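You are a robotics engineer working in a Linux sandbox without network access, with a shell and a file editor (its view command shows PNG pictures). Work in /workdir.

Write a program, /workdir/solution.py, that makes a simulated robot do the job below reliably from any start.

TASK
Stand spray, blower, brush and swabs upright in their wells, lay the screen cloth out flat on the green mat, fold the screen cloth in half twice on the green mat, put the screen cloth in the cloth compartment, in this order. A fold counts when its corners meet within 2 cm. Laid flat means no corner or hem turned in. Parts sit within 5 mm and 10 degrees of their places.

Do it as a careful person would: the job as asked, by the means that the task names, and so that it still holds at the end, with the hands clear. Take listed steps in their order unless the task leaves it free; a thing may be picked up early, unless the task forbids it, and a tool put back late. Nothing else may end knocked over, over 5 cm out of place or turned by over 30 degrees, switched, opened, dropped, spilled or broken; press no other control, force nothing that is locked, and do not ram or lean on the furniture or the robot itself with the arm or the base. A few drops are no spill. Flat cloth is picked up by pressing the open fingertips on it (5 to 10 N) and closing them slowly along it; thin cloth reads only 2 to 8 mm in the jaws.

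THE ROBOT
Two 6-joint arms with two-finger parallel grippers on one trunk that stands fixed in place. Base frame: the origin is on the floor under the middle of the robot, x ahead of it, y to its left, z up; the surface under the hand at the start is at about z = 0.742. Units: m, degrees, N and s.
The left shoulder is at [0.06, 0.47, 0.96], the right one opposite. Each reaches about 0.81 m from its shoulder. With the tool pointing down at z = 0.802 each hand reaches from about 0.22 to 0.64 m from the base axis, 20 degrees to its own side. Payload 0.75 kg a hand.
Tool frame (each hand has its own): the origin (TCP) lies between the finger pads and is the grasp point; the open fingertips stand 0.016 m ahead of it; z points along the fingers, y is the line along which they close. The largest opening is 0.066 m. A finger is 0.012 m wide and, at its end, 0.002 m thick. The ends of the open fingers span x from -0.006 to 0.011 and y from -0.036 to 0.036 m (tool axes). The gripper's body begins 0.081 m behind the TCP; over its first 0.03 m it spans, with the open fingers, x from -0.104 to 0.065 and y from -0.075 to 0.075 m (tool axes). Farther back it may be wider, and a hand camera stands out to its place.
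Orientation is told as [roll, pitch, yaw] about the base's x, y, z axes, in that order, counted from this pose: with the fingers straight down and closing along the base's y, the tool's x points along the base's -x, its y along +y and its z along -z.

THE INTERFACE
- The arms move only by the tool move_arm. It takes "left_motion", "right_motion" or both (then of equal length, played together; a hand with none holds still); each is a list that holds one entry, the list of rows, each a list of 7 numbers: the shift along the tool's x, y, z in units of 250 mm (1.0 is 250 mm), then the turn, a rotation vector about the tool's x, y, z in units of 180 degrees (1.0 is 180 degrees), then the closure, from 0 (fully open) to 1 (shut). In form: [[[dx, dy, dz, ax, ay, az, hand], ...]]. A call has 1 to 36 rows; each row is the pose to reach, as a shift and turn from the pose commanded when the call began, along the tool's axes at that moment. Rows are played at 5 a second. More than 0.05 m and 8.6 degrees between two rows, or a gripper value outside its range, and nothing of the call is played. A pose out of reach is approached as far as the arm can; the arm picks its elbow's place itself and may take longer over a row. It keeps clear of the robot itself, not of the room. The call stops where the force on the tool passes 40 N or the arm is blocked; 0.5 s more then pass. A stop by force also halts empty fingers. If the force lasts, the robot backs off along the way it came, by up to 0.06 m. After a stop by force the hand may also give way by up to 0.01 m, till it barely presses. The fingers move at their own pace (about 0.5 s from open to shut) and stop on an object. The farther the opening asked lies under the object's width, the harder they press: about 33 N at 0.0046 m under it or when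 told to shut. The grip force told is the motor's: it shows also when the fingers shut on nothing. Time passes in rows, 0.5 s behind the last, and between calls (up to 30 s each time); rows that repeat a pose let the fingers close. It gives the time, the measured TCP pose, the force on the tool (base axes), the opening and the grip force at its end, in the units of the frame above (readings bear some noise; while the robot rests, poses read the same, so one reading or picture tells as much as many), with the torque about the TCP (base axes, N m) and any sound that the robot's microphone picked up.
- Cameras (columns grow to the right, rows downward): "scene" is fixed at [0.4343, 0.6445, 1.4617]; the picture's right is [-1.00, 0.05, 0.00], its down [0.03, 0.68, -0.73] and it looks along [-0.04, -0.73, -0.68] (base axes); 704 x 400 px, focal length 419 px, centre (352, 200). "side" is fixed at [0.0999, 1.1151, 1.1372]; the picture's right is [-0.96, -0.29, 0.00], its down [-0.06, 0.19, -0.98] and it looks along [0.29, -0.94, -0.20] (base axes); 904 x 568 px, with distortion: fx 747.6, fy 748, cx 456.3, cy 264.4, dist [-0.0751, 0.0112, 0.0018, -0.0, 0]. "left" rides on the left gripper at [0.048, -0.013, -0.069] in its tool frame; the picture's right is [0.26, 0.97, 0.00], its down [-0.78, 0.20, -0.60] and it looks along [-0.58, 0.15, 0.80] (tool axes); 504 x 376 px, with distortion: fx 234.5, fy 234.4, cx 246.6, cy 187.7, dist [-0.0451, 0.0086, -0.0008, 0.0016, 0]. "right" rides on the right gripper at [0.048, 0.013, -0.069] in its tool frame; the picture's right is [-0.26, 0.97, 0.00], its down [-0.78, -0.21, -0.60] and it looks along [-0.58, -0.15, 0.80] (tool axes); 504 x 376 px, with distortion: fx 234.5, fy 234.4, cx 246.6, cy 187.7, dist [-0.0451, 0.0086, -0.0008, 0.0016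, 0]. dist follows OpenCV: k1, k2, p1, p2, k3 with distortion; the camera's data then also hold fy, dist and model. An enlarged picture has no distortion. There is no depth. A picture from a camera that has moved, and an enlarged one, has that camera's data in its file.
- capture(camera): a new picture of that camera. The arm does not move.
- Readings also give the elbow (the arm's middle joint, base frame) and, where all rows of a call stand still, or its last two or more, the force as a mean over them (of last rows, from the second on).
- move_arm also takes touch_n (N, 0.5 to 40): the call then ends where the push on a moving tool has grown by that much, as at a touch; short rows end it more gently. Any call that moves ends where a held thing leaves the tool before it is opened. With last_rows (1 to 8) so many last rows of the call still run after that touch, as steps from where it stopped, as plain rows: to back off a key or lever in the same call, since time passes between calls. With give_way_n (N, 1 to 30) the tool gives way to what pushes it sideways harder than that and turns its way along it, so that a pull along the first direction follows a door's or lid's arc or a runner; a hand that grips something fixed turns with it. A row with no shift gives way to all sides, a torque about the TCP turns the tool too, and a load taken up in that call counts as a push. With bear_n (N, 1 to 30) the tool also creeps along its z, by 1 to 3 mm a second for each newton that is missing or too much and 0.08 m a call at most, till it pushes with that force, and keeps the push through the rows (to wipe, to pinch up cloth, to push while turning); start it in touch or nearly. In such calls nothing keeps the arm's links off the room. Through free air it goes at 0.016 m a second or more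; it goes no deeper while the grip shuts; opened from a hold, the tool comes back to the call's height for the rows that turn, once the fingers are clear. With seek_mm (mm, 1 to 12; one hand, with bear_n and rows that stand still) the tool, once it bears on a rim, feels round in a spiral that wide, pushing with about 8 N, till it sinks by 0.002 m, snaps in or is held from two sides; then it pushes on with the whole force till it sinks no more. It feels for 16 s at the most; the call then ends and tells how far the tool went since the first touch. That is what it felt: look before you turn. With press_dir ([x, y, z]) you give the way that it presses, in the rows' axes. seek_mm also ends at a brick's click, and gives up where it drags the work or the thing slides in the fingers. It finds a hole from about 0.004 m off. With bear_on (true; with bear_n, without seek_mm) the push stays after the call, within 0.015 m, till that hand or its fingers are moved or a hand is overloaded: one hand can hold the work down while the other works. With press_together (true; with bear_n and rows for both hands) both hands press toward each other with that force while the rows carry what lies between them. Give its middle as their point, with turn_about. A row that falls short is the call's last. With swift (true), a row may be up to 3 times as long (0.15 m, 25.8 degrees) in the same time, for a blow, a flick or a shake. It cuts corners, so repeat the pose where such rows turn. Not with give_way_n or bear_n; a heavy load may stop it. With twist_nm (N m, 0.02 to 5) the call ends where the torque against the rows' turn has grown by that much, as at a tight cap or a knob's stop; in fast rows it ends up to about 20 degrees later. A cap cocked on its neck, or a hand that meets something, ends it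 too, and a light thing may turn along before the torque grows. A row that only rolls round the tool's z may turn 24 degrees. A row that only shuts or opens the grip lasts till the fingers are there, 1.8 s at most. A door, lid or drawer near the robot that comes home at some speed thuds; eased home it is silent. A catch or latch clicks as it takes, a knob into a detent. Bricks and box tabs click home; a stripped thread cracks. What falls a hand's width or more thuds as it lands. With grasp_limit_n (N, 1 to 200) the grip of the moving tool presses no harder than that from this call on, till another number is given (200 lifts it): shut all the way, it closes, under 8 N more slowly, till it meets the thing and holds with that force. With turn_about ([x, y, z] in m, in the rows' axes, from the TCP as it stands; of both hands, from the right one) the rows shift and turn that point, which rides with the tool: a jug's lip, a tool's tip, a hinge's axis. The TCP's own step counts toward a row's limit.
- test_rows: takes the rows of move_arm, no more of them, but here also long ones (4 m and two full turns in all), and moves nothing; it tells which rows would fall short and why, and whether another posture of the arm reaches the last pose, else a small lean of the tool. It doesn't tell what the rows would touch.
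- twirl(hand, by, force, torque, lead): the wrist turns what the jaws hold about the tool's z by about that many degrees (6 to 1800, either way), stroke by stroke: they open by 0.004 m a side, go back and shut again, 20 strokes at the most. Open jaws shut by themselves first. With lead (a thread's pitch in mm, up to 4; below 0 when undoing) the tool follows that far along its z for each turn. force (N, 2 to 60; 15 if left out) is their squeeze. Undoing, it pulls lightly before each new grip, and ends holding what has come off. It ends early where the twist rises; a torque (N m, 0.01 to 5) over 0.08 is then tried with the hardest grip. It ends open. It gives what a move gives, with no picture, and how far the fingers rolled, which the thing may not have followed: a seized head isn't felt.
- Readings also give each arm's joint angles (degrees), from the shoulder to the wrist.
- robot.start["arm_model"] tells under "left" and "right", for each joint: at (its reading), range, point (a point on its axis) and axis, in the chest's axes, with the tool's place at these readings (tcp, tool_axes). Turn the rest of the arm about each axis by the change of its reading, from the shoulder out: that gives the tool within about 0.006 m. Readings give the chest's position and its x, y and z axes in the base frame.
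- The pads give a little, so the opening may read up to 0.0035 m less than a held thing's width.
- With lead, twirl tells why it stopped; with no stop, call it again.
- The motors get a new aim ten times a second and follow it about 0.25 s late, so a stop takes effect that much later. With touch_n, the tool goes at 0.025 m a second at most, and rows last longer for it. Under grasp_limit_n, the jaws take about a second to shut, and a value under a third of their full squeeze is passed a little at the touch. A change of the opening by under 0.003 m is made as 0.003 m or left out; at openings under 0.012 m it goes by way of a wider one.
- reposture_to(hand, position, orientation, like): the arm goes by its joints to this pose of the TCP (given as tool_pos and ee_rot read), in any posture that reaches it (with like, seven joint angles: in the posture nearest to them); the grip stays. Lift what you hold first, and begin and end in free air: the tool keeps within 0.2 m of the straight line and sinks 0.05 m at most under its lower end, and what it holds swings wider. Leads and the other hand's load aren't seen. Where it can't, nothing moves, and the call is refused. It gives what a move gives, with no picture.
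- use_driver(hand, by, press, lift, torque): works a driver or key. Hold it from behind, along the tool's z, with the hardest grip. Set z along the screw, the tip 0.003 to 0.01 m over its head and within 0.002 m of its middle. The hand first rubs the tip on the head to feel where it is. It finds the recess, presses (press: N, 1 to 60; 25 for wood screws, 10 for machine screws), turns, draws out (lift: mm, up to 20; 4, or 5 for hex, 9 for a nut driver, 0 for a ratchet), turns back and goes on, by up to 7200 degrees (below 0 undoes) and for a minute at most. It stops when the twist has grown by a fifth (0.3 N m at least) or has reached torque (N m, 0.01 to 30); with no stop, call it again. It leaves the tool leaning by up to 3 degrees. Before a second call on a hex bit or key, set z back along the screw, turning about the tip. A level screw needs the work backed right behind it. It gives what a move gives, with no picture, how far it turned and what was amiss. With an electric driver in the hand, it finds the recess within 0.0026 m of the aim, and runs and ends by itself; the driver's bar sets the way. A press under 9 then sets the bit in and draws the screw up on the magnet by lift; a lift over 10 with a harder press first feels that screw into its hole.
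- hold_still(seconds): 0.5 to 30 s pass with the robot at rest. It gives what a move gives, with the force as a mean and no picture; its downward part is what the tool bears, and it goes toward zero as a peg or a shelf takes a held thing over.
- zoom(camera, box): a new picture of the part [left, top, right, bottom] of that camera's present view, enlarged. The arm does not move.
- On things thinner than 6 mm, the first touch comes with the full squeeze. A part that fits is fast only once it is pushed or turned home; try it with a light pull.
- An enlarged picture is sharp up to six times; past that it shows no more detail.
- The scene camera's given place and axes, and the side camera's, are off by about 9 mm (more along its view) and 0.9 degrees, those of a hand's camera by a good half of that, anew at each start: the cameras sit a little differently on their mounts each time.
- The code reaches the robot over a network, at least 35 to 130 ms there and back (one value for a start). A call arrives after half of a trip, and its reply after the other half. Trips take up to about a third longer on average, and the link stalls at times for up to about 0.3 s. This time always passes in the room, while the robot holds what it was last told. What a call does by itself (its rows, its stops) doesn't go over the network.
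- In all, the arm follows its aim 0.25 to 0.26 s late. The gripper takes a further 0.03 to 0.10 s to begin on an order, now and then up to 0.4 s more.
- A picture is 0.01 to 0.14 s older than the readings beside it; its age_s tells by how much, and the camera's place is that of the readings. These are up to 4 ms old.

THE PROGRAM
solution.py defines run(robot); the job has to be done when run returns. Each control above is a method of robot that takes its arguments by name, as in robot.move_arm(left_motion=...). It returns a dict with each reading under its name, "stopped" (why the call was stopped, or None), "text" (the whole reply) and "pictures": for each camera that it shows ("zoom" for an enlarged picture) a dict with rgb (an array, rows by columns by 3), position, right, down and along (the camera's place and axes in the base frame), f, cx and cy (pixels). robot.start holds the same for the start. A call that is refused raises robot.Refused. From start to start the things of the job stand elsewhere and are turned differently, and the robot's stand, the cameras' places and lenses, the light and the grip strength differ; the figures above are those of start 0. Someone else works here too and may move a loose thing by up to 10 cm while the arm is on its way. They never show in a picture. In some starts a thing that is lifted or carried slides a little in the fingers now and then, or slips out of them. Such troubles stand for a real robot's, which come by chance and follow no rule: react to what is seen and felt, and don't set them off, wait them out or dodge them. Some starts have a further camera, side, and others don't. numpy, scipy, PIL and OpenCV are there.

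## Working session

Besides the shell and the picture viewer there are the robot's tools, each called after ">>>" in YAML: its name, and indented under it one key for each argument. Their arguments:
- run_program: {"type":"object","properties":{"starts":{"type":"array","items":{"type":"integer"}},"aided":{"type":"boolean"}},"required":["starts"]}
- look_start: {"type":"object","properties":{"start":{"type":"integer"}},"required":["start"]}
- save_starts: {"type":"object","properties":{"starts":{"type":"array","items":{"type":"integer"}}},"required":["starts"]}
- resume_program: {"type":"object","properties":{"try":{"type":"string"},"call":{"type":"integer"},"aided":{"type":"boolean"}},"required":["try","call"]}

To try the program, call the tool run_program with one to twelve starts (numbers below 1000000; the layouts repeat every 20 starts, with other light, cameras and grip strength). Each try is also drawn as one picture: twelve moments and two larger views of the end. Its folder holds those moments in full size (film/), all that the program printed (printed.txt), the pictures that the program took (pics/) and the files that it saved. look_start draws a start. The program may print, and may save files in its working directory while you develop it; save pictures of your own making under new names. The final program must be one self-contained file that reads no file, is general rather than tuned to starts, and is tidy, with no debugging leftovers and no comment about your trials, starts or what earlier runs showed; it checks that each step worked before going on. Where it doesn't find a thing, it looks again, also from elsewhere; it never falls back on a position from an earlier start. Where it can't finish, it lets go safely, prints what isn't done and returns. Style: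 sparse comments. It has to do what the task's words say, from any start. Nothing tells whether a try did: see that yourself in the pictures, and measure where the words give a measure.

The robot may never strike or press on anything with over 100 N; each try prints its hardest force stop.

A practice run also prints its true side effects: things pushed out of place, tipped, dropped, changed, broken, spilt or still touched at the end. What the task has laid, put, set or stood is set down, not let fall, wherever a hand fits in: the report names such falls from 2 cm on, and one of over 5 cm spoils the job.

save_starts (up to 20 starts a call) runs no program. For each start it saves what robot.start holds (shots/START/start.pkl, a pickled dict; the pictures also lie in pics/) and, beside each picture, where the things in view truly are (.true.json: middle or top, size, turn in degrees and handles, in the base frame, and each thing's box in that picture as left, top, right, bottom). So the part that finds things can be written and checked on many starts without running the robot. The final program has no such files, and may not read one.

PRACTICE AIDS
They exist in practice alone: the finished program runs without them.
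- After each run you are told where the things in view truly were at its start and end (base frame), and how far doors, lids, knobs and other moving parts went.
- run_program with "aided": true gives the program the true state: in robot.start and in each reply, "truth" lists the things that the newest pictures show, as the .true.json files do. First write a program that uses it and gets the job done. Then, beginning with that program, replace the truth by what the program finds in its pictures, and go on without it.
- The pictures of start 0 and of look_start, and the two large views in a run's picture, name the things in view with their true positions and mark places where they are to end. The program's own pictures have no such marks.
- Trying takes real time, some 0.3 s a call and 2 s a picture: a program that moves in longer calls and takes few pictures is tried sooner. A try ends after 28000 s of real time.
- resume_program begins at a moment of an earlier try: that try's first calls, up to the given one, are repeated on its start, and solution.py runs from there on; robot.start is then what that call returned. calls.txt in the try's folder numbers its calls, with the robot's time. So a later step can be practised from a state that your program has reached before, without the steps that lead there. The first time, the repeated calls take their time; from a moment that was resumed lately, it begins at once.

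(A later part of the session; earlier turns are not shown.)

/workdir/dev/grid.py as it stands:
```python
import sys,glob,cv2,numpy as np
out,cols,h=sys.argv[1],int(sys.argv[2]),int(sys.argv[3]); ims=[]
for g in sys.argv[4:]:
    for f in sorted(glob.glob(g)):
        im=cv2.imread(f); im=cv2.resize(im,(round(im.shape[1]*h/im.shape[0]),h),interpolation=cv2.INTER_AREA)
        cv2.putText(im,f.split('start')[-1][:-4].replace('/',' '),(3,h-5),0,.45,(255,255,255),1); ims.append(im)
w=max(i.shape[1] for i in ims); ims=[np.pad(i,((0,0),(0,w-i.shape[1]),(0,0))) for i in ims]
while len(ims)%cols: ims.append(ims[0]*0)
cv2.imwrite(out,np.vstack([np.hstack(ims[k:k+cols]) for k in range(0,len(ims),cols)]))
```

```bash
cd /workdir && cat src/i_folds.py src/z_run.py src/e_sheet.py
```

```text
# ---------------------------------------------------------------- folding and stowing the cloth

HALF = CLOTH / 2
TENT = 0.04
ROUNDS = 30
CLOTH_STEPS = ["lay the cloth out flat", "fold it once", "fold it a second time", "put it in its compartment"]
SCOOP = 0.036
# The fingertips' x from the mat's middle and their height in the first fold.
SPINE_HANG = (0.0, 0.157)
SPINE_LAY = [(0.07, 0.147), (0.02, 0.122), (-0.087, 0.04), (-0.127, 0.012)]


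def arc(start, end):
    return [at(start + (end - start) * (1 - np.cos(angle)) / 2, MAT_Z + 0.018 + 0.062 * np.sin(angle))
            for angle in np.radians([25, 50, 75, 100, 125, 150, 180])]


class Folder(Spreader):
    """Spreads the cloth, folds it from far to near and from right to left, and slides it into the case."""

    def __init__(self, fingers, mat, packer):
        super().__init__(fingers, mat)
        self.packer, self.done = packer, 0

    def lies_as(self, sheet, depth, width, within):
        """Whether the cloth lies on the mat, square to it, as a rectangle of this size."""
        log("misfit", depth, width, np.round(sheet.misfit(depth, width), 4), round(sheet.box.yaw, 1))
        return ((np.array(sheet.misfit(depth, width)) < within).all() and abs(sheet.box.yaw) < 15
                and (abs(self.mat.local(sheet.box.corners())) < self.mat.size / 2).all())

    def fold_first(self, sheet):
        """Pinches the cloth up at the middles of its sides, so that it hangs doubled, and lays it down so."""
        grips = {}
        for side, (near, far) in zip(HANDS[::-1], sheet.corners().swapaxes(0, 1)):
            middle = (near + far) / 2 - SIGN[side] * 0.014 * sheet.box.axes[1]
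            grips[side] = self.fingers.choose(side, [(0, middle, unit(far - near))], (), (0,), TENT, TENT / 2)
        if not all(grips.values()):
            return self.step(sheet)
        self.fingers.pinch(sheet, grips, TENT, tries=1)
        self.done = 2
        self.hang_and_lay(self.mat.yaw - sheet.box.yaw, SPINE_HANG, SPINE_LAY)

    def fold_second(self, strip):
        """Scoops up the right end and carries it over onto the left one, where it unrolls ahead of the fingers."""
        fingers, (start, end) = self.fingers, strip.corners().mean(0)
        way = unit(end - start)
        self.rig.park("left")
        yaw = fingers.scoop(strip, start + HALO * way, way, [(point, 0) for point in arc(start, end)], SCOOP)
        self.done, tip = 3, fingers.tip("right")[:2]
        log("second", start, tip, end, self.rig.arms["right"].gap)
        stop = tip + way * ((start + end - 2 * tip) @ way - 0.012)
        fingers.carry(0.1, right=[fingers.pose("right", point, yaw) for point in arc(tip, stop)])
        self.around, self.trail = end - HALF / 2 * way, unit([1, 1])
        fingers.brush_off({"right": way})

    def stow(self, packet):
        """Scoops the packet up by its fold and draws it low over the case's wall. Gives whether it lies inside."""
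        fingers, packer = self.fingers, self.packer
        packer.find_case()
        fingers.obstacles = packer.obstacles(None)
        case, (start, end) = packer.case, packet.corners().mean(0)
        way = unit(end - start)
        turn = case.yaw + 90 - bearing(way)

        def keys(depth):
            last = depth - norm(end - start) / 2
            steps = (0.255, 0.82), (0.125, 0.83), (0.015, 0.83), (last, 0.8), (last, 0.77)
            return [(at(start + depth * way, 0.78), 0)] + [(at(case.point([COMPARTMENT[0], y]), z), turn) for y, z in steps]

        yaw = fingers.scoop(packet, start + HALO * way, way, keys(0.04))
        depth = (fingers.tip("right")[:2] - start) @ way
        log("stow", start, depth, self.rig.arms["right"].gap)
        self.around, self.trail = case.point(COMPARTMENT), None
        fingers.carry(0.09, right=[fingers.pose("right", point, yaw + more) for point, more in keys(depth)])
        fingers.release("right", opening=0.04)
        view = packer.find_case()
        packet = sheet_in([view, self.rig.look("scene")], FLOOR_Z + 0.007)
        packer.confirm(view)
        if packet is None:
            return False
        packet.views = [view, view]
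        note("stowed", self.rig, packet)
        log("off", packer.case.local(packet.box.centre) - COMPARTMENT, packet.box.yaw - packer.case.yaw, packet.misfit(HALF, HALF))
        return (abs(packer.case.local(packet.outline) - COMPARTMENT).max() < COMPARTMENT_SIZE / 2
                and abs(packet.box.size - HALF).max() < 0.025)

    def work(self):
        for _ in range(ROUNDS):
            sheet = self.look()
            try:
                if self.done == 3 and self.lies_as(sheet, HALF, HALF, 0.03):
                    if self.stow(sheet):
                        return
                elif self.done == 2 and self.lies_as(sheet, HALF, CLOTH, 0.025):
                    self.fold_second(sheet)
                elif self.lies_as(sheet, CLOTH, CLOTH, (0.009, 0.0105)):
                    self.done = 1
                    self.fold_first(sheet)
                else:
                    self.done = 0
                    self.step(sheet)
            except Lost:
                log("LOST", [line.strip() for line in traceback.format_exc().split("\n") if "File" in line][-3:])
            self.fingers.put_down()
        raise GiveUp("the cloth could not be folded")
# ---------------------------------------------------------------- the job

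def withdraw(rig):
    rig.lift(*HANDS, height=TRAVEL_Z)
    rig.park()


def run(robot):
    rig, items, packer, folder = Rig(robot), kit(), None, None
    try:
        mat = calibrate(rig)
        packer = Packer(rig, mat, items)
        packer.find_case()
        for item in items:
            packer.pack(item)
        packer.heap = packer.heap[:0]
        withdraw(rig)
        folder = Folder(Fingers(rig, packer.obstacles(None)), mat, packer)
        folder.work()
        print("The kit is packed.")
    except Exception as trouble:
        log(traceback.format_exc())
        undone = [f"stand the {item.name} in its well" for item in items if not item.packed]
        undone += CLOTH_STEPS[folder.done if folder else 0:]
        print(f"Stopped: {str(trouble) or type(trouble).__name__}. Not done: {', '.join(undone)}.")
        if packer and packer.held:
            packer.set_down(packer.loose()[0])
        elif folder:
            folder.fingers.put_down()
    withdraw(rig)
# ---------------------------------------------------------------- seeing the cloth

CLOTH = 0.294
CLOTH_Z = MAT_Z + 0.001
# How far outside the hem its outline is seen.
HALO = 0.0025
CLEAN = 1.0
INSET = [0.033]


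def yellowness(view):
    """Above 0.5 on the cloth, in its shadows and its sheen too."""
    _, red, blue = view.colours(0.6)
    hue, logs = (red > -0.05) & (red < 0.6), view.logs(0.6)
    chroma, sure = np.exp(logs[0]) - np.exp(logs[2]), hue & (red - blue > 1.0)
    level = np.median(chroma[sure]) if sure.sum() > 50 else np.inf
    return hue * np.maximum((red - blue) / 2.0, 1.2 * chroma / level).clip(0, 1)


class Hold:
    """A place on the cloth's outline, with the way into the cloth."""

    def __init__(self, point, inward=None, flaw=0.0):
        self.point, self.inward, self.flaw = point, inward, flaw

    def hems(self, toward=None):
        return [(0.0, self.point, self.inward)]


class Vertex:
    """A convex bend of the cloth's outline, with the two edges that leave it."""

    def __init__(self, outline, index):
        self.tip = outline[index]
        self.edges, anchors, runs = [], [], []
        for way in (-1, 1):
            points = outline[(index + way * np.arange(4, len(outline) // 2)) % len(outline)]
            middle = points[:16].mean(0)
            along = np.linalg.svd(points[:16] - middle)[2][0]
            along *= np.sign(along @ (middle - self.tip))
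            reach = (points - self.tip) @ along
            astray = abs((points - middle) @ left_of(along)) > 0.004 + 0.1 * reach
            self.edges.append(along)
            anchors.append(middle)
            runs.append(reach[np.argmax(np.r_[astray[1:], True])])
        self.run = min(runs)
        self.inward = unit(sum(self.edges))
        self.angle = np.degrees(np.arccos(np.clip(self.edges[0] @ self.edges[1], -1, 1)))
        normals = left_of(np.array(self.edges))
        self.normals = normals * np.sign(normals @ self.inward)[:, None]
        self.point = self.tip
        if 50 < self.angle < 130:
            self.point = np.linalg.solve(self.normals, (self.normals * anchors).sum(1))
        self.blunt = norm(self.point - self.tip)
        self.flaw = abs(self.angle - 90) / 25 + self.blunt / 0.025 + max(0.0, 1 - self.run / 0.09)

    def hems(self, toward=None):
        """Places beside it to pinch, as (cost, point on the hem, way into the cloth)."""
        along = [0.0 if toward is None else edge @ unit(toward) for edge in self.edges]
        return [(0.0 if toward is None else 2 * (1 - part), self.point + edge * np.clip(self.run / 3 * part, 0.012, INSET[0]), normal)
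                for edge, normal, part in zip(self.edges, self.normals, along)]


class Sheet:
    """The cloth's outline on the table."""

    def __init__(self, grid, mask, z):
        cells = max(cv2.findContours(mask.astype(np.uint8), cv2.RETR_EXTERNAL, cv2.CHAIN_APPROX_NONE)[0], key=len)
        rough = gaussian_filter(grid.points(cells[:, 0]), (1.2, 0), mode="wrap")
        rough = np.vstack([rough, rough[:1]])
        length = np.r_[0, np.cumsum(norm(np.diff(rough, axis=0)))]
        outline = np.stack([np.interp(np.arange(0, length[-1], 0.002), length, c) for c in rough.T], -1)
        area = (left_of(outline) * np.roll(outline, -1, 0)).sum() / 2
        self.grid, self.mask, self.z = grid, mask, z
        self.outline, self.area = outline[::1 if area > 0 else -1], abs(area)
        self.centre = grid.xy[mask].mean(0)
        self.box = Rectangle.around(self.outline)
        before = self.outline - np.roll(self.outline, 10, 0)
        after = np.roll(before, -10, 0)
        bend = np.degrees(np.arctan2((left_of(before) * after).sum(1), (before * after).sum(1)))
        self.bend, self.normals = bend, left_of(unit(np.roll(self.outline, -4, 0) - np.roll(self.outline, 4, 0)))
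        peaks = (bend > 28) & (bend == np.max([np.roll(bend, k) for k in range(-10, 11)], 0))
        self.vertices = [Vertex(self.outline, k) for k in np.flatnonzero(peaks)]

    def nearest(self, point):
        return min(self.vertices, key=lambda v: norm(v.point - point))

    def holds(self, clear=0.035):
        """The clean corners, and places on smooth stretches of the outline."""
        tips = np.array([v.tip for v in self.vertices] + [[9, 9]])
        smooth = ((abs(self.bend) < 20) & self.covers(self.outline + 0.032 * self.normals)
                  & (norm(self.outline[:, None] - tips).min(1) > clear))
        return [v for v in self.vertices if v.flaw < CLEAN] + [
            Hold(self.outline[k], self.normals[k], CLEAN + abs(self.bend[k]) / 40) for k in np.flatnonzero(smooth)[::5]]

    def covers(self, points):
        return sample(np.float32(self.mask), self.grid.cells(points), 0) > 0.5

    def shift_in(self, view, spot, reach):
        """How far the outline near a spot lies from where it was, by a closer view."""
        near = (norm(self.outline - spot) < 0.07) & view.shows(np.c_[self.outline, np.full(len(self.outline), self.z)])
        tries = np.mgrid[-reach:reach + 1e-4:0.001, -reach:reach + 1e-4:0.001].reshape(2, -1).T
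        yellow = cv2.GaussianBlur(np.float32(yellowness(view) > 0.5), (0, 0), 1.5)
        inner, outer = (self.outline[near] + tries[:, None] + step * self.normals[near] for step in (0.0025, -0.0025))
        inner, outer = (sample(yellow, view.project(np.dstack([xy, np.full(xy.shape[:2], self.z)])), 0) for xy in (inner, outer))
        rating = (inner - outer).sum(1) / (near.sum() + 3) - 0.12 * norm(tries) / reach
        log("shift", tries[rating.argmax()], round(rating.max(), 2), near.sum())
        if rating.max() < 0.22:
            raise Lost
        return tries[rating.argmax()]

    def gap_to(self, points):
        return norm(np.asarray(points)[..., None, :] - self.outline).min(-1)

    def corners(self):
        """Where straight lines through its sides meet, as [near, far][right, left]; or None."""
        local, half, lines = self.box.local(self.outline), self.box.size / 2, []
        for axis, sign in itertools.product((0, 1), (-1, 1)):
            side = local[(sign * local[:, axis] > half[axis] - 0.03) & (abs(local[:, 1 - axis]) < half[1 - axis] - 0.032)]
            if len(side) < 20:
                return None
            slope, offset = np.polyfit(side[:, 1 - axis], side[:, axis], 1)
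            lines.append(np.r_[np.roll([1, -slope], axis), offset])
        return self.box.point([[np.linalg.solve([a[:2], b[:2]], [a[2], b[2]]) for b in lines[2:]] for a in lines[:2]])

    def misfit(self, depth, width):
        """How far it is from a full rectangle of this size along x and y: by its sides' lengths, and by their bends."""
        corners = self.corners()
        if corners is None:
            return np.inf, np.inf
        ring = corners.reshape(4, 2)[[0, 2, 3, 1]]
        lengths = norm(np.roll(ring, -1, 0) - ring) - 2 * HALO - (depth, width, depth, width)
        rim = np.linspace(ring, np.roll(ring, -1, 0), 100).reshape(-1, 2)
        gaps = norm(rim[:, None] - self.outline)
        return abs(lengths).max(), max(gaps.min(0).max(), gaps.min(1).max())


def sheet_in(views, z):
    """The cloth where all hand cameras that see a place show it, or None. The scene camera fills in the rest."""
    grid = Raster((0.12, -0.75), (0.85, 0.55), 0.0015)
    points = np.dstack([grid.xy, np.full(grid.shape, z)])[::3, ::3]
    yellow = np.array([grid.warp(view, yellowness(view), z) > 0.5 for view in views])
    shown = np.array([cv2.resize(view.shows(points).astype(np.uint8), grid.shape[::-1]) > 0 for view in views[:-1]])
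    mask = np.where(shown.any(0), (yellow[:-1] | ~shown).all(0), yellow.any(0))
    parts = blobs(morph(mask, cv2.MORPH_CLOSE, 5), 1000)
    return Sheet(grid, parts[0], z) if parts else None


def see_cloth(rig, around, sides=HANDS, distance=0.48, z=CLOTH_Z):
    """Looks at the cloth with these hands, and again from elsewhere if it is not where it was thought."""
    for elsewhere in ((0.38, 0.15), (0.45, -0.15), (0.42, -0.4), (0.55, 0.2), (0.42, 0.0)):
        rig.lift(*sides, height=0.9)
        rig.move(speed=0.22, closures=dict.fromkeys(sides, 0.0),
                 **{side: rig.vantage(side, at(around, z), distance) for side in sides})
        region = at(around, z) + 0.25 * np.array(list(itertools.product((-1, 1), (-1, 1), (0,))))
        views = [rig.look(side) for side in sides] + [rig.look_at("scene", region, 1.0)]
        sheet = sheet_in(views, z)
        if sheet and norm(sheet.centre - around) < 0.13:
            sheet.views = views
            return sheet
        around = sheet.centre if sheet else np.array(elsewhere)
    raise GiveUp("the cloth was not found")
```

```bash
cd /workdir && cat dev/cl.py && cat dev/devtools.py && cat dev/build.py && cat dev/xlib.py; ls runs/060_start37 | head -30
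```

```text
import sys,re
brief='-b' in sys.argv
for d in [a for a in sys.argv[1:] if a[0]!='-']:
    t=open(d+'/log.txt').read(); t=t[t.find('CHECKPOINT items') if 'CHECKPOINT items' in t else 0:]
    print('==',d); out=[]; planned=False
    for l in t.split('\n'):
        if l.startswith('shift'): l='' if brief else 's'+l.split(']')[-1].split()[0]
        l=re.sub(r'np.float64\(([^)]*)\)',r'\1',l).replace('array(','').replace("'",'')
        if l.startswith('LOST'): l='LOST '+'>'.join(re.findall(r', in (\w+)',l))
        if 'held thing left' in l: l='LEFT-TOOL'+l.split('row')[1].split(':')[0]
        if l.startswith('  plan'):
            if planned or brief: continue
            planned=True
        else: planned=False
        m=re.match(r'(n\d+_\w+) c (\d+) t ([\d.]+) w \d+ +(\[\[.*?\]\]|None) ([\d.]+|None) (.*?) ?\[[-\d.]+, [-\d.]+\] ?(.*)',l)
        if m: l='\n%s c%s %s %s %s'%(m[1],m[2],m[5],m[6],m[7].replace('area ','a')) if 'hung' not in l else ''
        if l.startswith('pinched'): l='P'+','.join(re.findall(r'0\.\d+|0\.0',l))
        if l.startswith('span'): l='span '+l.split()[1][:5]
        if l.startswith('misfit'): l='mis'+l[l.index('['):] if float(re.findall(r'\[ ?([\d.]+|inf)',l)[0])<.04 else ''
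        if brief and l.startswith('draw'): l='draw'
        if l.startswith(('  File','Traceback','case ')): continue
        l=re.sub(r'(\.\d{4})\d+',r'\1',re.sub(r' +',' ',l)).replace('Vertex','V').replace('Hold','H').replace('[ ','[').replace(' ]',']')
        if l.strip(): out.append(l[:200])
    print(' | '.join(out).replace('| \n','\n'))
import pickle, time, os, traceback
np.set_printoptions(linewidth=200, suppress=True, precision=3)
class Spy:
    """dev wrapper: counts calls, keeps truth"""
    def __init__(s, robot, n0=0):
        s._r = robot; s.start = robot.start; s.Refused = robot.Refused; s.n = n0; s.truth = {}; s.time = 0
        s._note(robot.start)
    def _note(s, r):
        for t in r.get('truth') or []: s.truth[t['name']] = t
        s.time = r.get('time_s', s.time)
    def __getattr__(s, name):
        if name.startswith('_'): raise AttributeError(name)
        f = getattr(s._r, name)
        def g(**k):
            s.n += 1
            r = f(**k); s._note(r)
            if r.get('stopped'): log('   [%d] %s stopped: %s' % (s.n, name, r['stopped']))
            odd = [l for l in r['text'].split('\n') if not l.startswith(('left_', 'right_', 'left joints', 'right joints', 'chest', 'time', 'taken', 'stopped')) and 'times;' not in l and 'so far' not in l and 'truth' not in l]
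            if odd and name != 'test_rows': log('   [%d] %s note: %s' % (s.n, name, ' | '.join(odd)[:300]))
            return r
        return g
def checkpoint(name, rig, **things):
    spy = rig.robot; rig.robot = None
    pickle.dump(dict(rig=rig.__dict__ | dict(arms={k: a.__dict__ for k, a in rig.arms.items()}), n=spy.n, start=spy.start,
                     things={k: (type(v).__name__, v.__dict__) for k, v in things.items()}), open(name + '.ckpt', 'wb'))
    rig.robot = spy
    log('CHECKPOINT', name, 'call', spy.n, 'time', spy.time)
def restore(path, robot):
    D = pickle.load(open(path, 'rb'))
    def make(cls, d):
        o = object.__new__(cls); o.__dict__.update(d); return o
    rig = make(Rig, D['rig']); rig.arms = {k: make(Arm, a) for k, a in rig.arms.items()}
    rig.robot = Spy(robot, D['n']); rig.robot.start = D['start']
    return rig, {k: make(globals()[c], d) for k, (c, d) in D['things'].items()}
def save(name, rgb): cv2.imwrite(name, np.ascontiguousarray(rgb[..., ::-1]))

import builtins
T0=time.time()
def log(*a):
    with open('log.txt','a') as f: builtins.print(*a,file=f)
print=log
NOTE=[0]
TN=dict(spray='spray bottle',blower='air blower',brush='dust brush',swabs='swab tube')
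def note_item(tag,rig,item,place=None,view=None,rating=None,case=None,well=None):
    t=rig.robot.truth.get(TN[item.name],{}); foot,axis=place or (item.foot,item.axis)
    if view is not None:
        im=cv2.resize(np.ascontiguousarray(view.rgb),None,fx=2,fy=2,interpolation=cv2.INTER_CUBIC)
        pts=foot+item.edges(foot,axis,view)[0]@upright_to(axis).T
        if case is not None:
            loc,_=case.rims([item],False); pts=np.r_[pts,np.c_[case.point(loc[:,:2]),np.full(len(loc),case.z)]]
        for q in view.project(pts)*2+.5: cv2.circle(im,tuple(np.int32(q.clip(-1e4,1e4)*16).tolist()),12,(255,255,0),-1,cv2.LINE_AA,4)
        save(tag+'_'+item.name+'.png',im)
    log(tag,item.name,'c',rig.robot.n,'t',rig.robot.time,'w',round(time.time()-T0),'foot',(foot*1000).round(1),'axis',axis[:2].round(3),'r',None if rating is None else np.round(rating,2),
        '' if well is None else 'off well %s'%((foot-well)*1000).round(1),'true',t.get('centre'),t.get('tilt'),'gap',[a.gap for a in rig.arms.values()])
def note(name,rig,sheet=None,pts=None,**k):
    """dev: picture and truth of this moment"""
    NOTE[0]+=1; tag='n%02d_%s'%(NOTE[0],name)
    if 'item' in k: return note_item(tag,rig,**k)
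    if sheet is None:
        if pts is None: pts=np.array([[x,y,z] for x in (.25,.62) for y in (-.3,.12) for z in (.74,1.05 if name=='hung' else .8)])
        save(tag+'.png',rig.look_at('scene',pts,1.0).rgb)
    t=rig.robot.truth.get('screen cloth',{})
    if sheet is not None:
        g=Raster((.2,-.57),(.7,.35),.001); c=sheet.centre
        g=Raster(c-[.22,.26],c+[.22,.26],.001)
        pts=np.dstack([g.xy,np.full(g.shape,CLOTH_Z)])
        im=g.warp(sheet.views[-1],sheet.views[-1].rgb,CLOTH_Z)*.6
        for v in sheet.views[-2::-1]:
            m=v.shows(pts[::4,::4]); m=cv2.resize(m.astype(np.uint8),g.shape[::-1])>0; im[m]=g.warp(v,v.rgb,CLOTH_Z)[m]
        im=np.ascontiguousarray(im.clip(0,255).astype(np.uint8)); P=lambda p:tuple(int(round(a)) for a in g.cells(p))
        cv2.polylines(im,[g.cells(sheet.outline).round().astype(np.int32)],True,(255,255,255),1)
        for v in sheet.vertices:
            cv2.circle(im,P(v.point),4,(0,255,255),1); cv2.putText(im,'%.1f'%v.flaw,P(v.point+v.inward*.03),0,.5,(0,0,255),2)
        for k,q in enumerate(t.get('own_corners',[])): cv2.circle(im,P(q),3,(255,0,0),-1)
        cv2.putText(im,tag,(3,15),0,.5,(255,255,255),1)
        save(tag+'.png',im); pickle.dump(([v.__dict__ for v in sheet.views],t),open(tag+'.pkl','wb'))
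    log(tag,'c',rig.robot.n,'t',rig.robot.time,'w',round(time.time()-T0),t.get('own_corners'),t.get('lies_open'),quality(t),[a.gap for a in rig.arms.values()],
        '' if sheet is None else ('area %.3f'%(sheet.area/CLOTH**2),sheet.box.size.round(3).tolist()))
def which_start():
    return int(os.getcwd().split('start')[-1].split('_')[0])
def adopt(robot, ckpt, n0=0):
    """resume anywhere: calibration from a checkpoint, state from robot.start"""
    rig, things = restore(ckpt, robot); rig.robot.n = n0
    rig.take(robot.start)
    for a in rig.arms.values():
        a.wanted = a.joints.copy(); a.goal = a.pose; a.aim = a.forward(a.servo_aim(a.joints, 0))[:2]; a.aim_known = False
        a.closure = 1.0 if a.gap < .012 else float(np.clip(1 - a.gap / JAW, 0, 1))
    return rig, things
def closeup(rig, name, p, side, dist=.17, r=.05):
    rig.lift(side); rig.move(speed=.22, closures={side: 0.0}, **{side: rig.vantage(side, np.array(p, float), dist)})
    save(name + '.png', rig.look_at(side, np.array(p) + r * np.array(list(itertools.product((-1, 1), (-1, 1), (0,)))), 1.0).rgb)
def true_corners(rig): return np.array(rig.robot.truth['screen cloth']['own_corners'])
def quality(t):
    if 'own_corners' not in t: return ''
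    c=np.array(t['own_corners']); o=t['lies_open']; r=lambda a:np.round(np.array(a)*1000).astype(int).tolist()
    if o>.85:
        best=None
        for m in (1,-1):
            q=np.array([[-1,-1],[1,-1],[1,1],[-1,1]])*.147*[1,m]; u,_,v=np.linalg.svd((c[:,:2]-c[:,:2].mean(0)).T@q); e=c[:,:2]-c[:,:2].mean(0)-q@(u@v).T
        return 'FLAT sides %s z %s top %s'%(r(norm(c-np.roll(c,1,0))-.294),r(c[:,2]-.742),r(t['top_z']-.742))
    if .42<o<.62:
        d=sorted((norm(c[i]-c[j]),i,j) for i in range(4) for j in range(i))[:2]
        if d[1][0]<.05: return 'STRIP '+' '.join('%s=%d'%(r((c[i]-c[j])*np.sign(c[i,2]-c[j,2]+1e-6)),l*1000) for l,i,j in d)
    if o<.36 and norm(c[:,None]-c).max()<.07: return 'PACKET max %d %s top %s'%(norm(c[:,None]-c).max()*1000,r(c-at(c.mean(0),.742)),r(t['top_z']-.742))
    return ''
"""build.py: final; build.py dev: the same with logging; build.py lib; build.py dev/xN.py"""
import sys,glob,re,ast
parts=sorted(glob.glob('/workdir/src/[a-y]_*.py'))
mode=sys.argv[1] if len(sys.argv)>1 else 'final'
lib='\n\n'.join(open(p).read() for p in parts)
open('/workdir/dev/lib.py','w').write(lib+'\nlog=print\ndef note(*a,**k): pass\n')
run=open('/workdir/src/z_run.py').read()
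pre=open('/workdir/dev/devtools.py').read()+'\n\n'+open('/workdir/dev/xlib.py').read()+'\n\n'
if mode=='final':
    out='\n'.join(l for l in (lib+'\n\n'+run).split('\n') if not re.match(r'\s*(log\(|note\(|\w+\.views = )',l)); ast.parse(out)
elif mode=='dev':
    run=run.replace('Rig(robot)','Rig(Spy(robot))').replace('        packer = Packer(','        checkpoint("cal", rig, mat=mat)\n        packer = Packer(')
    run=run.replace('        folder = Folder(','        checkpoint("items", rig, mat=mat, case=packer.case)\n        folder = Folder(')
    out=lib+'\n\n'+pre+run
elif mode!='lib': out=lib+'\n\n'+pre+run.split('def run(')[0]+open(mode).read()
if mode!='lib': open('/workdir/solution.py','w').write(out)
def any_level(arm,xy,closing,z=CLOTH_Z):
    ps=[p for p in (arm.level(at(xy,z),closing+90),arm.level(at(xy,z),closing-90)) if p]
    return min(ps,key=lambda p:abs(wrap(arm.yaw(p)-arm.outward(p[0])))+2*lean_of(p)) if ps else None
def touch(rig,side,pose,opening,force):
    rig.lift(side)
    rig.move(speed=.22,closures={side:1-opening/JAW},**{side:[rig.arms[side].above(pose,.1),raised(pose,.03)]}); rig.settle(side,within=.002)
    rig.move(speed=.08,relax=False,**{side:raised(pose,.002)})
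    if force: rig.press(side,force)
def slide(rig,side,shift,force,speed=.05):
    a=rig.arms[side]; n=int(np.ceil(norm(shift)/speed*5)); g=a.goal; R=a.aim[1]
    r=rig.follow({side:[(g[0]+at(shift,0)*k/n,g[1]) for k in range(1,n+1)]},relax=False,**(dict(bear_n=force,press_dir=(-R[2]).tolist()) if force else {}))
    a.aim=(at(a.aim[0],a.forward(a.joints)[0][2]),a.aim[1]) if force else a.aim; a.aim_known=False
    log('slide',r,a.pose[0],a.goal[0],rig.reply[side+'_contact_force'])
def peek(rig,name,cam,p,r=.05):
    save(name+'.png',rig.look_at(cam,np.array(p)+r*np.array(list(itertools.product((-1,1),(-1,1),(0,.6)))),1.0).rgb); log(name,true_corners(rig).tolist(),[a.gap for a in rig.arms.values()],rig.robot.time)
def shut(rig,side,force=7,rows=6):
    for k in range(3):
        if not rig.press(side,force,0.0,rows=rows if k==0 else 2): break
    log('shut',side,rig.arms[side].gap)
def shake(rig,bases,vec,n=3):
    rig.follow({s:[(b[0]+np.array(vec)*k,b[1]) for k in (1,-1)*n+(0,0)] for s,b in bases.items()},swift=True)
def edge_spot(v,toward,inner,opening,s=.012):
    i=int(np.argmax(np.array(v.edges)@unit(toward))); n=v.normals[i]
    return v.point+n*(inner-opening/2)+v.edges[i]*s, bearing(n)
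def pinch2(rig,poses,opening,force=7):
    rig.move(speed=0.22, closures=dict.fromkeys(poses, 1 - opening / JAW),
             **{side: [rig.arms[side].above(pose, 0.12), raised(pose, 0.03)] for side, pose in poses.items()})
    rig.settle(*poses, within=0.0015)
    rig.move(speed=0.08, relax=False, **{side: raised(pose, 0.002) for side, pose in poses.items()})
    for side in poses: rig.press(side, force, bear_on=True)
    for side in poses: shut(rig,side,force)
def forces(rig,tag): log(tag,[(rig.reply[s+'_contact_force'],rig.arms[s].pose[0].round(3).tolist(),rig.arms[s].gap) for s in HANDS],rig.robot.time)
def variant():
    n=int(open('/workdir/tmp/variant').read()); open('/workdir/tmp/variant','w').write(str(n+1)); log('VARIANT',n); return n
def scoop(rig,side,way,shift,force,rows=8):
    a=rig.arms[side]; aim=a.aim; c0=a.closure
    plan=[(a.inverse(aim[0]+at(way,0)*shift*k/rows,aim[1],a.wanted),c0+(1-c0)*k/rows) for k in range(1,rows+1)]
    r=rig.send({side:plan},bear_n=force,press_dir=(-UP@aim[1]).tolist())
    if not r: a.aim=(at(a.aim[0],a.forward(a.joints)[0][2]),a.aim[1])
    a.goal,a.wanted,a.aim_known=a.pose,a.joints,False
    if r: rig.press(side,force,0.0,rows=2)
    log('scoop',r,a.gap,tip_of(a.pose))
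def scoop_at(rig,side,edge,way,opening,out=.006,tilt=3,force=7,z=CLOTH_Z):
    a=rig.arms[side]; pose=any_level(a,edge+way*(opening/2-out),bearing(way),z); t=tip_of(pose)
    ax=rotation(-np.radians(tilt)*at(left_of(way),0))@pose[1]; pose=(t-TIP*ax[:,2],ax)
    touch(rig,side,pose,opening,force); scoop(rig,side,way,opening/2,force); return a.yaw(pose)
def packer_of(rig,th):
    P=Packer(rig,th['mat'],kit())
    for it in P.items: it.packed=True
    P.set_case(th['case']); return P
def folder_of(rig,mat,P,around=None):
    P.heap=np.zeros((0,3)); D=Folder(Fingers(rig,P.obstacles(None)),mat,P)
    if around is not None: D.around=np.array(around)
    return D
def cornershots(rig,name):
    save(name+'.png',np.hstack([cv2.resize(rig.look_at('scene',c+.035*np.array(list(itertools.product((-1,1),(-1,1),(0,)))),1.0).rgb[:,152:552],(200,200),interpolation=cv2.INTER_AREA) for c in true_corners(rig)]))
def shot(rig, name, c, r=.11, h=.16):
    save(name + '.png', rig.look_at('scene', at(c, .742) + np.array(list(itertools.product((-r, r), (-r, r), (0, h)))), 1.0).rgb)
    if 'side' in rig.robot.start['pictures']:
        v = View(rig.robot.start['pictures']['side']); p = v.project(at(c, .742 + h / 2)); save(name + 's.png', rig.robot.zoom(camera='side', box=[int(a) for a in np.r_[p - [90, 57], p + [90, 57]]])['pictures']['zoom']['rgb'])
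    log(name, (true_corners(rig) * 1000).round().astype(int).tolist(), quality(rig.robot.truth['screen cloth']), [a.gap for a in rig.arms.values()])
def P_(tip, axes): return (np.asarray(tip) - TIP * axes[:, 2], axes)
cal.ckpt
calls.txt
film
film.png
items.ckpt
log.txt
n01_hover_spray.png
n02_held_spray.png
n04_hover_spray.png
n05_held_spray.png
n06_held_spray.png
n07_well_spray.png
n09_seated_spray.png
n10_hover_blower.png
n11_held_blower.png
n13_hover_blower.png
n14_held_blower.png
n15_held_blower.png
n16_well_blower.png
n18_seated_blower.png
n19_hover_brush.png
n20_held_brush.png
n22_hover_brush.png
n23_held_brush.png
n24_held_brush.png
n25_well_brush.png
n27_held_brush.png
n28_well_brush.png
n30_held_brush.png
n31_well_brush.png
```

```bash
cd /workdir && python3 dev/cl.py -b runs/060_start37 | cut -c1-420 | head -40; grep -n "stopped" runs/060_start37/log.txt | cut -c1-260 | head -12
```

```text
== runs/060_start37
CHECKPOINT items call 232 time 419.8 
n43_look c236 0.18 (a0.149, [0.135, 0.206]) | draw | P0.0042 
n44_look c258 0.19 (a0.203, [0.126, 0.202]) | widen left 0.1084 
n45_look c266 0.2 (a0.177, [0.136, 0.18]) | draw | P0.0014 
n46_look c281 0.38 (a0.365, [0.133, 0.368]) | widen left 0.3576 | P0.0036 | span 0.315 
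n48_look c302 0.42 (a0.429, [0.179, 0.385]) | P0.0025 | span 0.243 
n50_look c326 0.81 (a0.821, [0.254, 0.296]) | LEFT-TOOL 5 (left hand) | P0.0022,0.0017 | span 0.226 
n52_look c354 0.99 FLAT sides [-8, -14, -19, -3] z [1, 20, 7, 1] top 20 (a0.996, [0.299, 0.298]) | mis[0.008 0.011] -5.3 | P0.002,0.0078 | span 0.229 
n54_look c381 0.97 FLAT sides [-11, -5, -2, -12] z [7, 1, 2, 16] top 16 (a0.990, [0.299, 0.299]) | mis[0.011 0.008] -1.1 | P0.0022,0.0017 | span 0.232 
n56_look c410 0.99 FLAT sides [-5, -22, -25, 0] z [1, 14, 1, 1] top 18 (a1.001, [0.299, 0.297]) | mis[0.007 0.018] -4.5 | P0.0017,0.0025 | span 0.229 
n58_look c437 0.98 FLAT sides [-14, -18, -15, -13] z [6, 1, 4, 18] top 18 (a0.989, [0.3, 0.299]) | mis[0.012 0.016] 2.5 |  [438] move_arm stopped: stopped in row 10 (left hand): the force on the tool passed its limit at 40 N (the readings are from after the stop) (hand on the other arm); the commanded pose is now the mea |  [448] move_arm stopped: stopped in row 4 (right hand): the force on the tool passed its limit 
n60_look c472 0.97 FLAT sides [-27, -16, -32, -7] z [1, 17, 1, 1] top 17 (a0.967, [0.29, 0.297]) | mis[0.015 0.017] 3.7 |  [482] move_arm stopped: stopped in row 3 (right hand): the force on the tool passed its limit at 40 N (the readings are from after the stop) (hand on the other arm); the commanded pose is now the mea |  [487] move_arm stopped: stopped in row 2 (left hand): the force on the tool passed its limit a
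n61_look c507 0.4 (a0.389, [0.173, 0.29]) | draw | P0.0025 | LEFT-TOOL 8 (right hand) | LOST draw_out>carry 
n62_look c527 0.34 (a0.318, [0.15, 0.289]) | draw | P0.002 |  [537] move_arm stopped: stopped in row 15 (right hand): the force on the tool passed its limit at 40 N (the readings are from after the stop); the commanded pose is now the measured one | LOST draw_out>carry 
n63_look c551 0.3 (a0.278, [0.154, 0.234]) | draw | LEFT-TOOL 4 (right hand) | P0.0022 |  [565] move_arm stopped: stopped in row 7 (right hand): the force on the tool passed its limit at 40 N (the readings are from after the stop); the commanded pose is now the measured one | LOST draw_out>carry 
n64_look c579 0.24 (a0.217, [0.166, 0.213]) | draw | P0.0022 |  [589] move_arm stopped: stopped in row 7 (right hand): the force on the tool passed its limit at 40 N (the readings are from after the stop); the commanded pose is now the measured one | LOST draw_out>carry 
n65_look c604 0.22 (a0.194, [0.159, 0.199]) | draw | P0.0017 |  [614] move_arm stopped: stopped in row 11 (left hand): the force on the tool passed its limit at 40 N (the readings are from after the stop); the commanded pose is now the measured one | LOST draw_out>carry 
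n66_look c628 0.24 (a0.219, [0.128, 0.207]) | draw | P0.002 |  [638] move_arm stopped: stopped in row 12 (right hand): the force on the tool passed its limit at 40 N (the readings are from after the stop); the commanded pose is now the measured one | LOST draw_out>carry 
n67_look c652 0.23 (a0.206, [0.142, 0.224]) | draw | P0.0045 |  [662] move_arm stopped: stopped in row 7 (right hand): the force on the tool passed its limit at 40 N (the readings are from after the stop); the commanded pose is now the measured one | LOST draw_out>carry 
n68_look c676 0.21 (a0.196, [0.126, 0.222]) | draw | P0.0017 |  [687] move_arm stopped: stopped in row 3 (left hand): the force on the tool passed its limit at 40 N (the readings are from after the stop); the commanded pose is now the measured one | LOST draw_out>carry 
n69_look c699 0.22 (a0.194, [0.13, 0.217]) | draw | P0.0034 |  [713] move_arm stopped: stopped in row 6 (right hand): the force on the tool passed its limit at 40 N (the readings are from after the stop); the commanded pose is now the measured one | LOST draw_out>carry 
n70_look c727 0.21 (a0.191, [0.12, 0.203]) | draw | P0.0017 |  [738] move_arm stopped: stopped in row 3 (left hand): the force on the tool passed its limit at 40 N (the readings are from after the stop); the commanded pose is now the measured one | LOST draw_out>carry 
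n71_look c750 0.23 (a0.209, [0.129, 0.208]) | draw | P0.0034 |  [765] move_arm stopped: stopped in row 9 (right hand): the force on the tool passed its limit at 40 N (the readings are from after the stop); the commanded pose is now the measured one | LOST draw_out>carry 
n72_look c779 0.21 (a0.183, [0.112, 0.188]) | draw | P0.0022 |  [790] move_arm stopped: stopped in row 4 (right hand): the force on the tool passed its limit at 40 N (the readings are from after the stop); the commanded pose is now the measured one | LOST draw_out>carry |  [793] move_arm stopped: stopped in row 3 (right hand): the force on the tool passed its limit at 40 N (the readings are from after the stop); the 
n73_look c805 0.21 (a0.189, [0.109, 0.2]) | draw | P0.0067 |  [815] move_arm stopped: stopped in row 7 (right hand): the force on the tool passed its limit at 40 N (the readings are from after the stop); the commanded pose is now the measured one | LOST draw_out>carry 
n74_look c830 0.25 (a0.218, [0.125, 0.211]) | draw | P0.0017 |  [842] move_arm stopped: stopped in row 12 (right hand): the force on the tool passed its limit at 40 N (the readings are from after the stop); the commanded pose is now the measured one | LOST draw_out>carry 
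n75_look c856 0.25 (a0.230, [0.119, 0.221]) | draw | P0.0022 |  [865] move_arm stopped: stopped in row 7 (right hand): the force on the tool passed its limit at 40 N (the readings are from after the stop); the commanded pose is now the measured one | LOST draw_out>carry 
n76_look c879 0.22 (a0.194, [0.118, 0.236]) | draw | P0.0017 |  [890] move_arm stopped: stopped in row 3 (left hand): the force on the tool passed its limit at 40 N (the readings are from after the stop); the commanded pose is now the measured one | LOST draw_out>carry 
n77_look c902 0.24 (a0.211, [0.113, 0.24]) | draw | P0.0017 |  [913] move_arm stopped: stopped in row 3 (left hand): the force on the tool passed its limit at 40 N (the readings are from after the stop); the commanded pose is now the measured one | LOST draw_out>carry 
n78_look c925 0.24 (a0.219, [0.104, 0.243]) | draw | P0.0078 |  [936] move_arm stopped: stopped in row 9 (right hand): the force on the tool passed its limit at 40 N (the readings are from after the stop); the commanded pose is now the measured one | LOST draw_out>carry 
n79_look c950 0.24 (a0.209, [0.23, 0.11]) | draw | P0.002 |  [960] move_arm stopped: stopped in row 3 (left hand): the force on the tool passed its limit at 40 N (the readings are from after the stop); the commanded pose is now the measured one | LOST draw_out>carry 
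n80_look c972 0.24 (a0.222, [0.233, 0.113]) | draw | P0.0036 |  [985] move_arm stopped: stopped in row 6 (right hand): the force on the tool passed its limit at 40 N (the readings are from after the stop); the commanded pose is now the measured one | LOST draw_out>carry 
n81_look c999 0.21 (a0.183, [0.112, 0.22]) | draw | P0.0022 |  [1013] move_arm stopped: stopped in row 3 (left hand): the force on the tool passed its limit at 40 N (the readings are from after the stop); the commanded pose is now the measured one | LOST draw_out>carry 
n82_look c1025 0.22 (a0.196, [0.113, 0.227]) | draw | P0.0017 |  [1038] move_arm stopped: stopped in row 3 (left hand): the force on the tool passed its limit at 40 N (the readings are from after the stop); the commanded pose is now the measured one | LOST draw_out>carry |  folder.work() |  ~~~~~~~~~~~^^ |  raise GiveUp("the cloth could not be folded") | <run_path>.GiveUp: the cloth could not be folded | Stopped: the
140:   [335] move_arm stopped: stopped in row 5 (left hand): the held thing left the tool; the commanded pose is now the measured one
191:   [438] move_arm stopped: stopped in row 10 (left hand): the force on the tool passed its limit at 40 N (the readings are from after the stop) (hand on the other arm); the commanded pose is now the measured one
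194:   [448] move_arm stopped: stopped in row 4 (right hand): the force on the tool passed its limit at 40 N (the readings are from after the stop) (hand on the other arm); the commanded pose is now the measured one
195:   [451] move_arm stopped: stopped in row 3 (left hand): the force on the tool passed its limit at 40 N (the readings are from after the stop) (hand on the other arm); the commanded pose is now the measured one
196:   [453] move_arm stopped: stopped in row 5 (left hand): the held thing left the tool; the commanded pose is now the measured one
210:   [482] move_arm stopped: stopped in row 3 (right hand): the force on the tool passed its limit at 40 N (the readings are from after the stop) (hand on the other arm); the commanded pose is now the measured one
211:   [487] move_arm stopped: stopped in row 2 (left hand): the force on the tool passed its limit at 40 N (the readings are from after the stop) (hand on the other arm); the commanded pose is now the measured one
213:   [493] move_arm stopped: stopped in row 8 (left hand): the force on the tool passed its limit at 40 N (the readings are from after the stop); the commanded pose is now the measured one
215:   [496] move_arm stopped: stopped in row 9 (left hand): the force on the tool passed its limit at 40 N (the readings are from after the stop) (hand on the other arm); the commanded pose is now the measured one
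221:   [517] move_arm stopped: stopped in row 8 (right hand): the held thing left the tool; the commanded pose is now the measured one
228:   [537] move_arm stopped: stopped in row 15 (right hand): the force on the tool passed its limit at 40 N (the readings are from after the stop); the commanded pose is now the measured one
234:   [561] move_arm stopped: stopped in row 4 (right hand): the held thing left the tool; the commanded pose is now the measured one
```

```bash
cd /workdir && python3 dev/cl.py -b runs/060_start35 | cut -c1-330 | head -50
```

```text
== runs/060_start35
CHECKPOINT items call 222 time 399.1 
n38_look c226 0.2 (a0.170, [0.103, 0.239]) | draw | P0.0021 
n39_look c242 0.32 (a0.295, [0.118, 0.349]) | widen left 0.3312 
n40_look c250 0.32 (a0.302, [0.117, 0.362]) | draw | P0.0 | P0.0024 
n41_look c276 0.44 (a0.470, [0.155, 0.395]) | widen right 0.3752 | P0.0022 | span 0.322 
n43_look c299 0.57 (a0.604, [0.283, 0.3]) | P0.002 | span 0.226 
n45_look c328 0.86 FLAT sides [-52, 1, -11, -36] z [-1, 7, 7, 5] top 23 (a0.870, [0.279, 0.299]) | mis[0.038 0.02] -3.5 | P0.0022,0.0027 | span 0.231 
n47_look c355 0.95 FLAT sides [1, -21, -10, -5] z [3, 17, 12, 1] top 17 (a0.970, [0.304, 0.296]) | mis[0.017 0.011] -3.9 | P0.002,0.0016 | span 0.245 
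n49_look c382 1.0 FLAT sides [-14, 0, -2, -8] z [3, 1, 7, 18] top 18 (a1.007, [0.3, 0.299]) | mis[0.006 0.009] -4.4 | P0.002,0.0021 | span 0.225 
n51_look c408 0.94 FLAT sides [-13, -19, -20, 1] z [7, 16, 1, 1] top 16 (a0.958, [0.302, 0.3]) | mis[0.024 0.016] 1.3 | P0.0089,0.0016 | span 0.228 
n53_look c438 0.99 FLAT sides [-24, -1, -14, -10] z [1, 1, 7, 19] top 19 (a1.005, [0.3, 0.298]) | mis[0.007 0.015] -7.7 |  [448] move_arm stopped: stopped in row 3 (right hand): the force on the tool passed its limit at 40 N (the readings are from after the stop) (hand on the other arm); the commanded pose is now the mea | P0.00
n55_look c472 0.96 FLAT sides [-18, -6, -30, 0] z [19, 12, 1, 1] top 19 (a0.988, [0.295, 0.298]) | mis[0.011 0.014] -4.0 | LEFT-TOOL 5 (left hand) | LEFT-TOOL 5 (right hand) | P0.0024,0.0018 | span 0.225 
n57_look c500 0.99 FLAT sides [-19, 2, -7, -14] z [1, 1, 5, 15] top 15 (a1.006, [0.299, 0.298]) | mis[0.005 0.013] -6.2 | P0.0021,0.0022 | span 0.227 
n59_look c527 0.97 FLAT sides [-25, -12, -15, -16] z [10, 15, 1, 1] top 15 (a0.989, [0.302, 0.299]) | mis[0.01 0.018] -3.6 |  [528] move_arm stopped: stopped in row 8 (left hand): the force on the tool passed its limit at 40 N (the readings are from after the stop) (hand on the other arm); the commanded pose is now the meas |  [
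n60_look c587 0.96 FLAT sides [-20, -8, -13, -20] z [8, 16, 1, 1] top 16 (a0.984, [0.299, 0.298]) | mis[0.013 0.013] -3.2 |  [588] move_arm stopped: stopped in row 8 (left hand): the force on the tool passed its limit at 40 N (the readings are from after the stop) (hand on the other arm); the commanded pose is now the meas |  [5
n61_look c606 0.96 FLAT sides [-20, -8, -13, -20] z [8, 16, 1, 1] top 16 (a0.986, [0.299, 0.295]) | mis[0.012 0.014] -3.2 | draw | P0.0016 
n62_look c621 0.45 (a0.443, [0.15, 0.352]) | widen left 0.3247 
n63_look c629 0.46 (a0.462, [0.15, 0.355]) | draw | P0.0023 
n64_look c646 0.43 (a0.483, [0.172, 0.322]) | widen right 0.3014 
n65_look c654 0.43 (a0.432, [0.163, 0.311]) | draw | P0.0018 
n66_look c669 0.48 (a0.491, [0.177, 0.332]) | widen left 0.3282 
n67_look c677 0.5 (a0.503, [0.178, 0.347]) | draw | LEFT-TOOL 5 (right hand) | P0.0023 
n68_look c692 0.53 (a0.581, [0.198, 0.354]) | widen right 0.3284 
n69_look c700 0.54 (a0.546, [0.189, 0.343]) | draw | P0.0018 
n70_look c714 0.53 (a0.554, [0.193, 0.361]) | widen left 0.3563 | P0.0009 | span 0.312 
n72_look c736 0.53 (a0.551, [0.25, 0.297]) | LEFT-TOOL 4 (right hand) | P0.0 | P0.0024 | span 0.233 
n74_look c773 0.63 (a0.641, [0.297, 0.25]) | draw | P0.0019 
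n75_look c787 0.46 (a0.492, [0.162, 0.383]) | widen right 0.3501 | P0.002 | span 0.318 
n77_look c811 0.55 (a0.588, [0.221, 0.393]) | P0.0016 | span 0.198 
n79_look c836 0.59 (a0.575, [0.292, 0.241]) |  [842] move_arm note: left hand out of reach, approached as far as the arm can: row 3 (row 3: joint 2 at its end (1 is at the shoulder); short by 0.0 m and 0.0 degrees) |  [844] move_arm note: left hand out of reach, approached as far as the arm can: row 6 (row 6: joint 2 at its end 
n81_look c862 0.59 (a0.609, [0.247, 0.293]) | P0.0022,0.0025 | span 0.222 
n83_look c888 0.95 FLAT sides [-12, -8, -26, -5] z [3, 16, 1, 10] top 18 (a0.971, [0.301, 0.294]) | mis[0.026 0.009] -3.6 |  [898] move_arm stopped: stopped in row 3 (right hand): the force on the tool passed its limit at 41 N (the readings are from after the stop) (hand on the other arm); the commanded pose is now the mea |  [9
n85_look c920 0.93 FLAT sides [-13, -35, -9, -7] z [1, 10, 8, 12] top 19 (a0.942, [0.292, 0.295]) | mis[0.022 0.01] 1.5 | P0.0023,0.008 | span 0.230 
n87_look c950 0.96 FLAT sides [-18, -22, -1, -18] z [20, 4, 1, 16] top 20 (a0.988, [0.299, 0.298]) | mis[0.008 0.013] -4.4 | P0.0019,0.0022 | span 0.232 
n89_look c980 0.95 FLAT sides [-6, -16, -9, -17] z [1, 17, 16, 12] top 17 (a0.981, [0.301, 0.297]) | mis[0.015 0.011] -3.3 | P0.0023,0.0018 | span 0.227 
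n91_look c1007 0.9 FLAT sides [-31, -38, 0, -4] z [1, 1, 1, 7] top 21 (a0.925, [0.297, 0.294]) | mis[0.034 0.013] -7.2 | P0.0016,0.0021 | span 0.234 
n93_look c1034 0.94 FLAT sides [-36, -40, -5, -7] z [1, 16, 12, 14] top 28 (a0.954, [0.301, 0.294]) | mis[0.025 0.017] 5.2 | LEFT-TOOL 5 (right hand) | P0.0018,0.0027 | span 0.228 
n95_look c1064 0.94 FLAT sides [-12, -18, -12, -10] z [1, 6, 18, 14] top 18 (a0.959, [0.297, 0.294]) | mis[0.024 0.013] 5.7 | P0.0023,0.0021 | span 0.228 
n97_look c1094 0.95 FLAT sides [-15, -17, 1, -9] z [14, 3, 1, 16] top 16 (a0.981, [0.295, 0.299]) | mis[0.012 0.006] -4.6 | LEFT-TOOL 5 (left hand) | P0.002,0.0023 | span 0.229 
n99_look c1124 1.0 FLAT sides [-8, -17, 0, -5] z [3, 16, 5, 13] top 16 (a1.002, [0.299, 0.298]) | mis[0.007 0.01] -0.9 | P0.0027,0.0022 | span 0.273 
n101_look c1150 0.5 STRIP [-3, 3, 15]=15 [1, 7, 17]=18 (a0.498, [0.151, 0.299]) | mis[0.013 0.008] -0.0 | P0.0089 | second [0.386 -0.244] [0.389 -0.216] [0.393 0.053] 0.0089 
n102_look c1169 0.27 PACKET max 33 [[-3, -7, 33], [-7, 1, 9], [6, 5, 16], [4, 2, 1]] top 33 (a0.254, [0.153, 0.147]) | mis[0.006 0.005] 0.0 | items [(0.74, [0.519, -0.379, 0.744])), (0.91, [0.52 , -0.437, 0.744])), (0.75, [0.518, -0.489, 0.744])), (0.62, [0.518, -0.534, 0.744]))] | P0.0078 | stow [0.389 -0.099] 0.0386 0.0078 | i
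n107_stowed c1188 0.25 PACKET max 39 [[-2, -11, 36], [-5, -2, 10], [4, 3, 14], [3, 10, 3]] top 36 (a0.258, [0.16, 0.151]) | off [-0.001 0.006] 2.6121 (0.0106, 0.0178) | The kit is packed.
```

```bash
cd /workdir && python3 dev/grid.py tmp/g.png 4 300 runs/060_start37/n5[2468]_look.png runs/060_start35/n4[79]_look.png runs/060_start35/n5[37]_look.png && ls runs/060_start37/film runs/060_start37/pics | head -20
```

```text
runs/060_start37/film:
00_0s.png
01_43s.png
02_118s.png
03_186s.png
04_281s.png
05_410s.png
06_628s.png
07_782s.png
08_966s.png
09_1188s.png
10_1624s.png
11_1814s.png

runs/060_start37/pics:
000_left.json
000_left.png
000_right.json
000_right.png
000_scene.json
```

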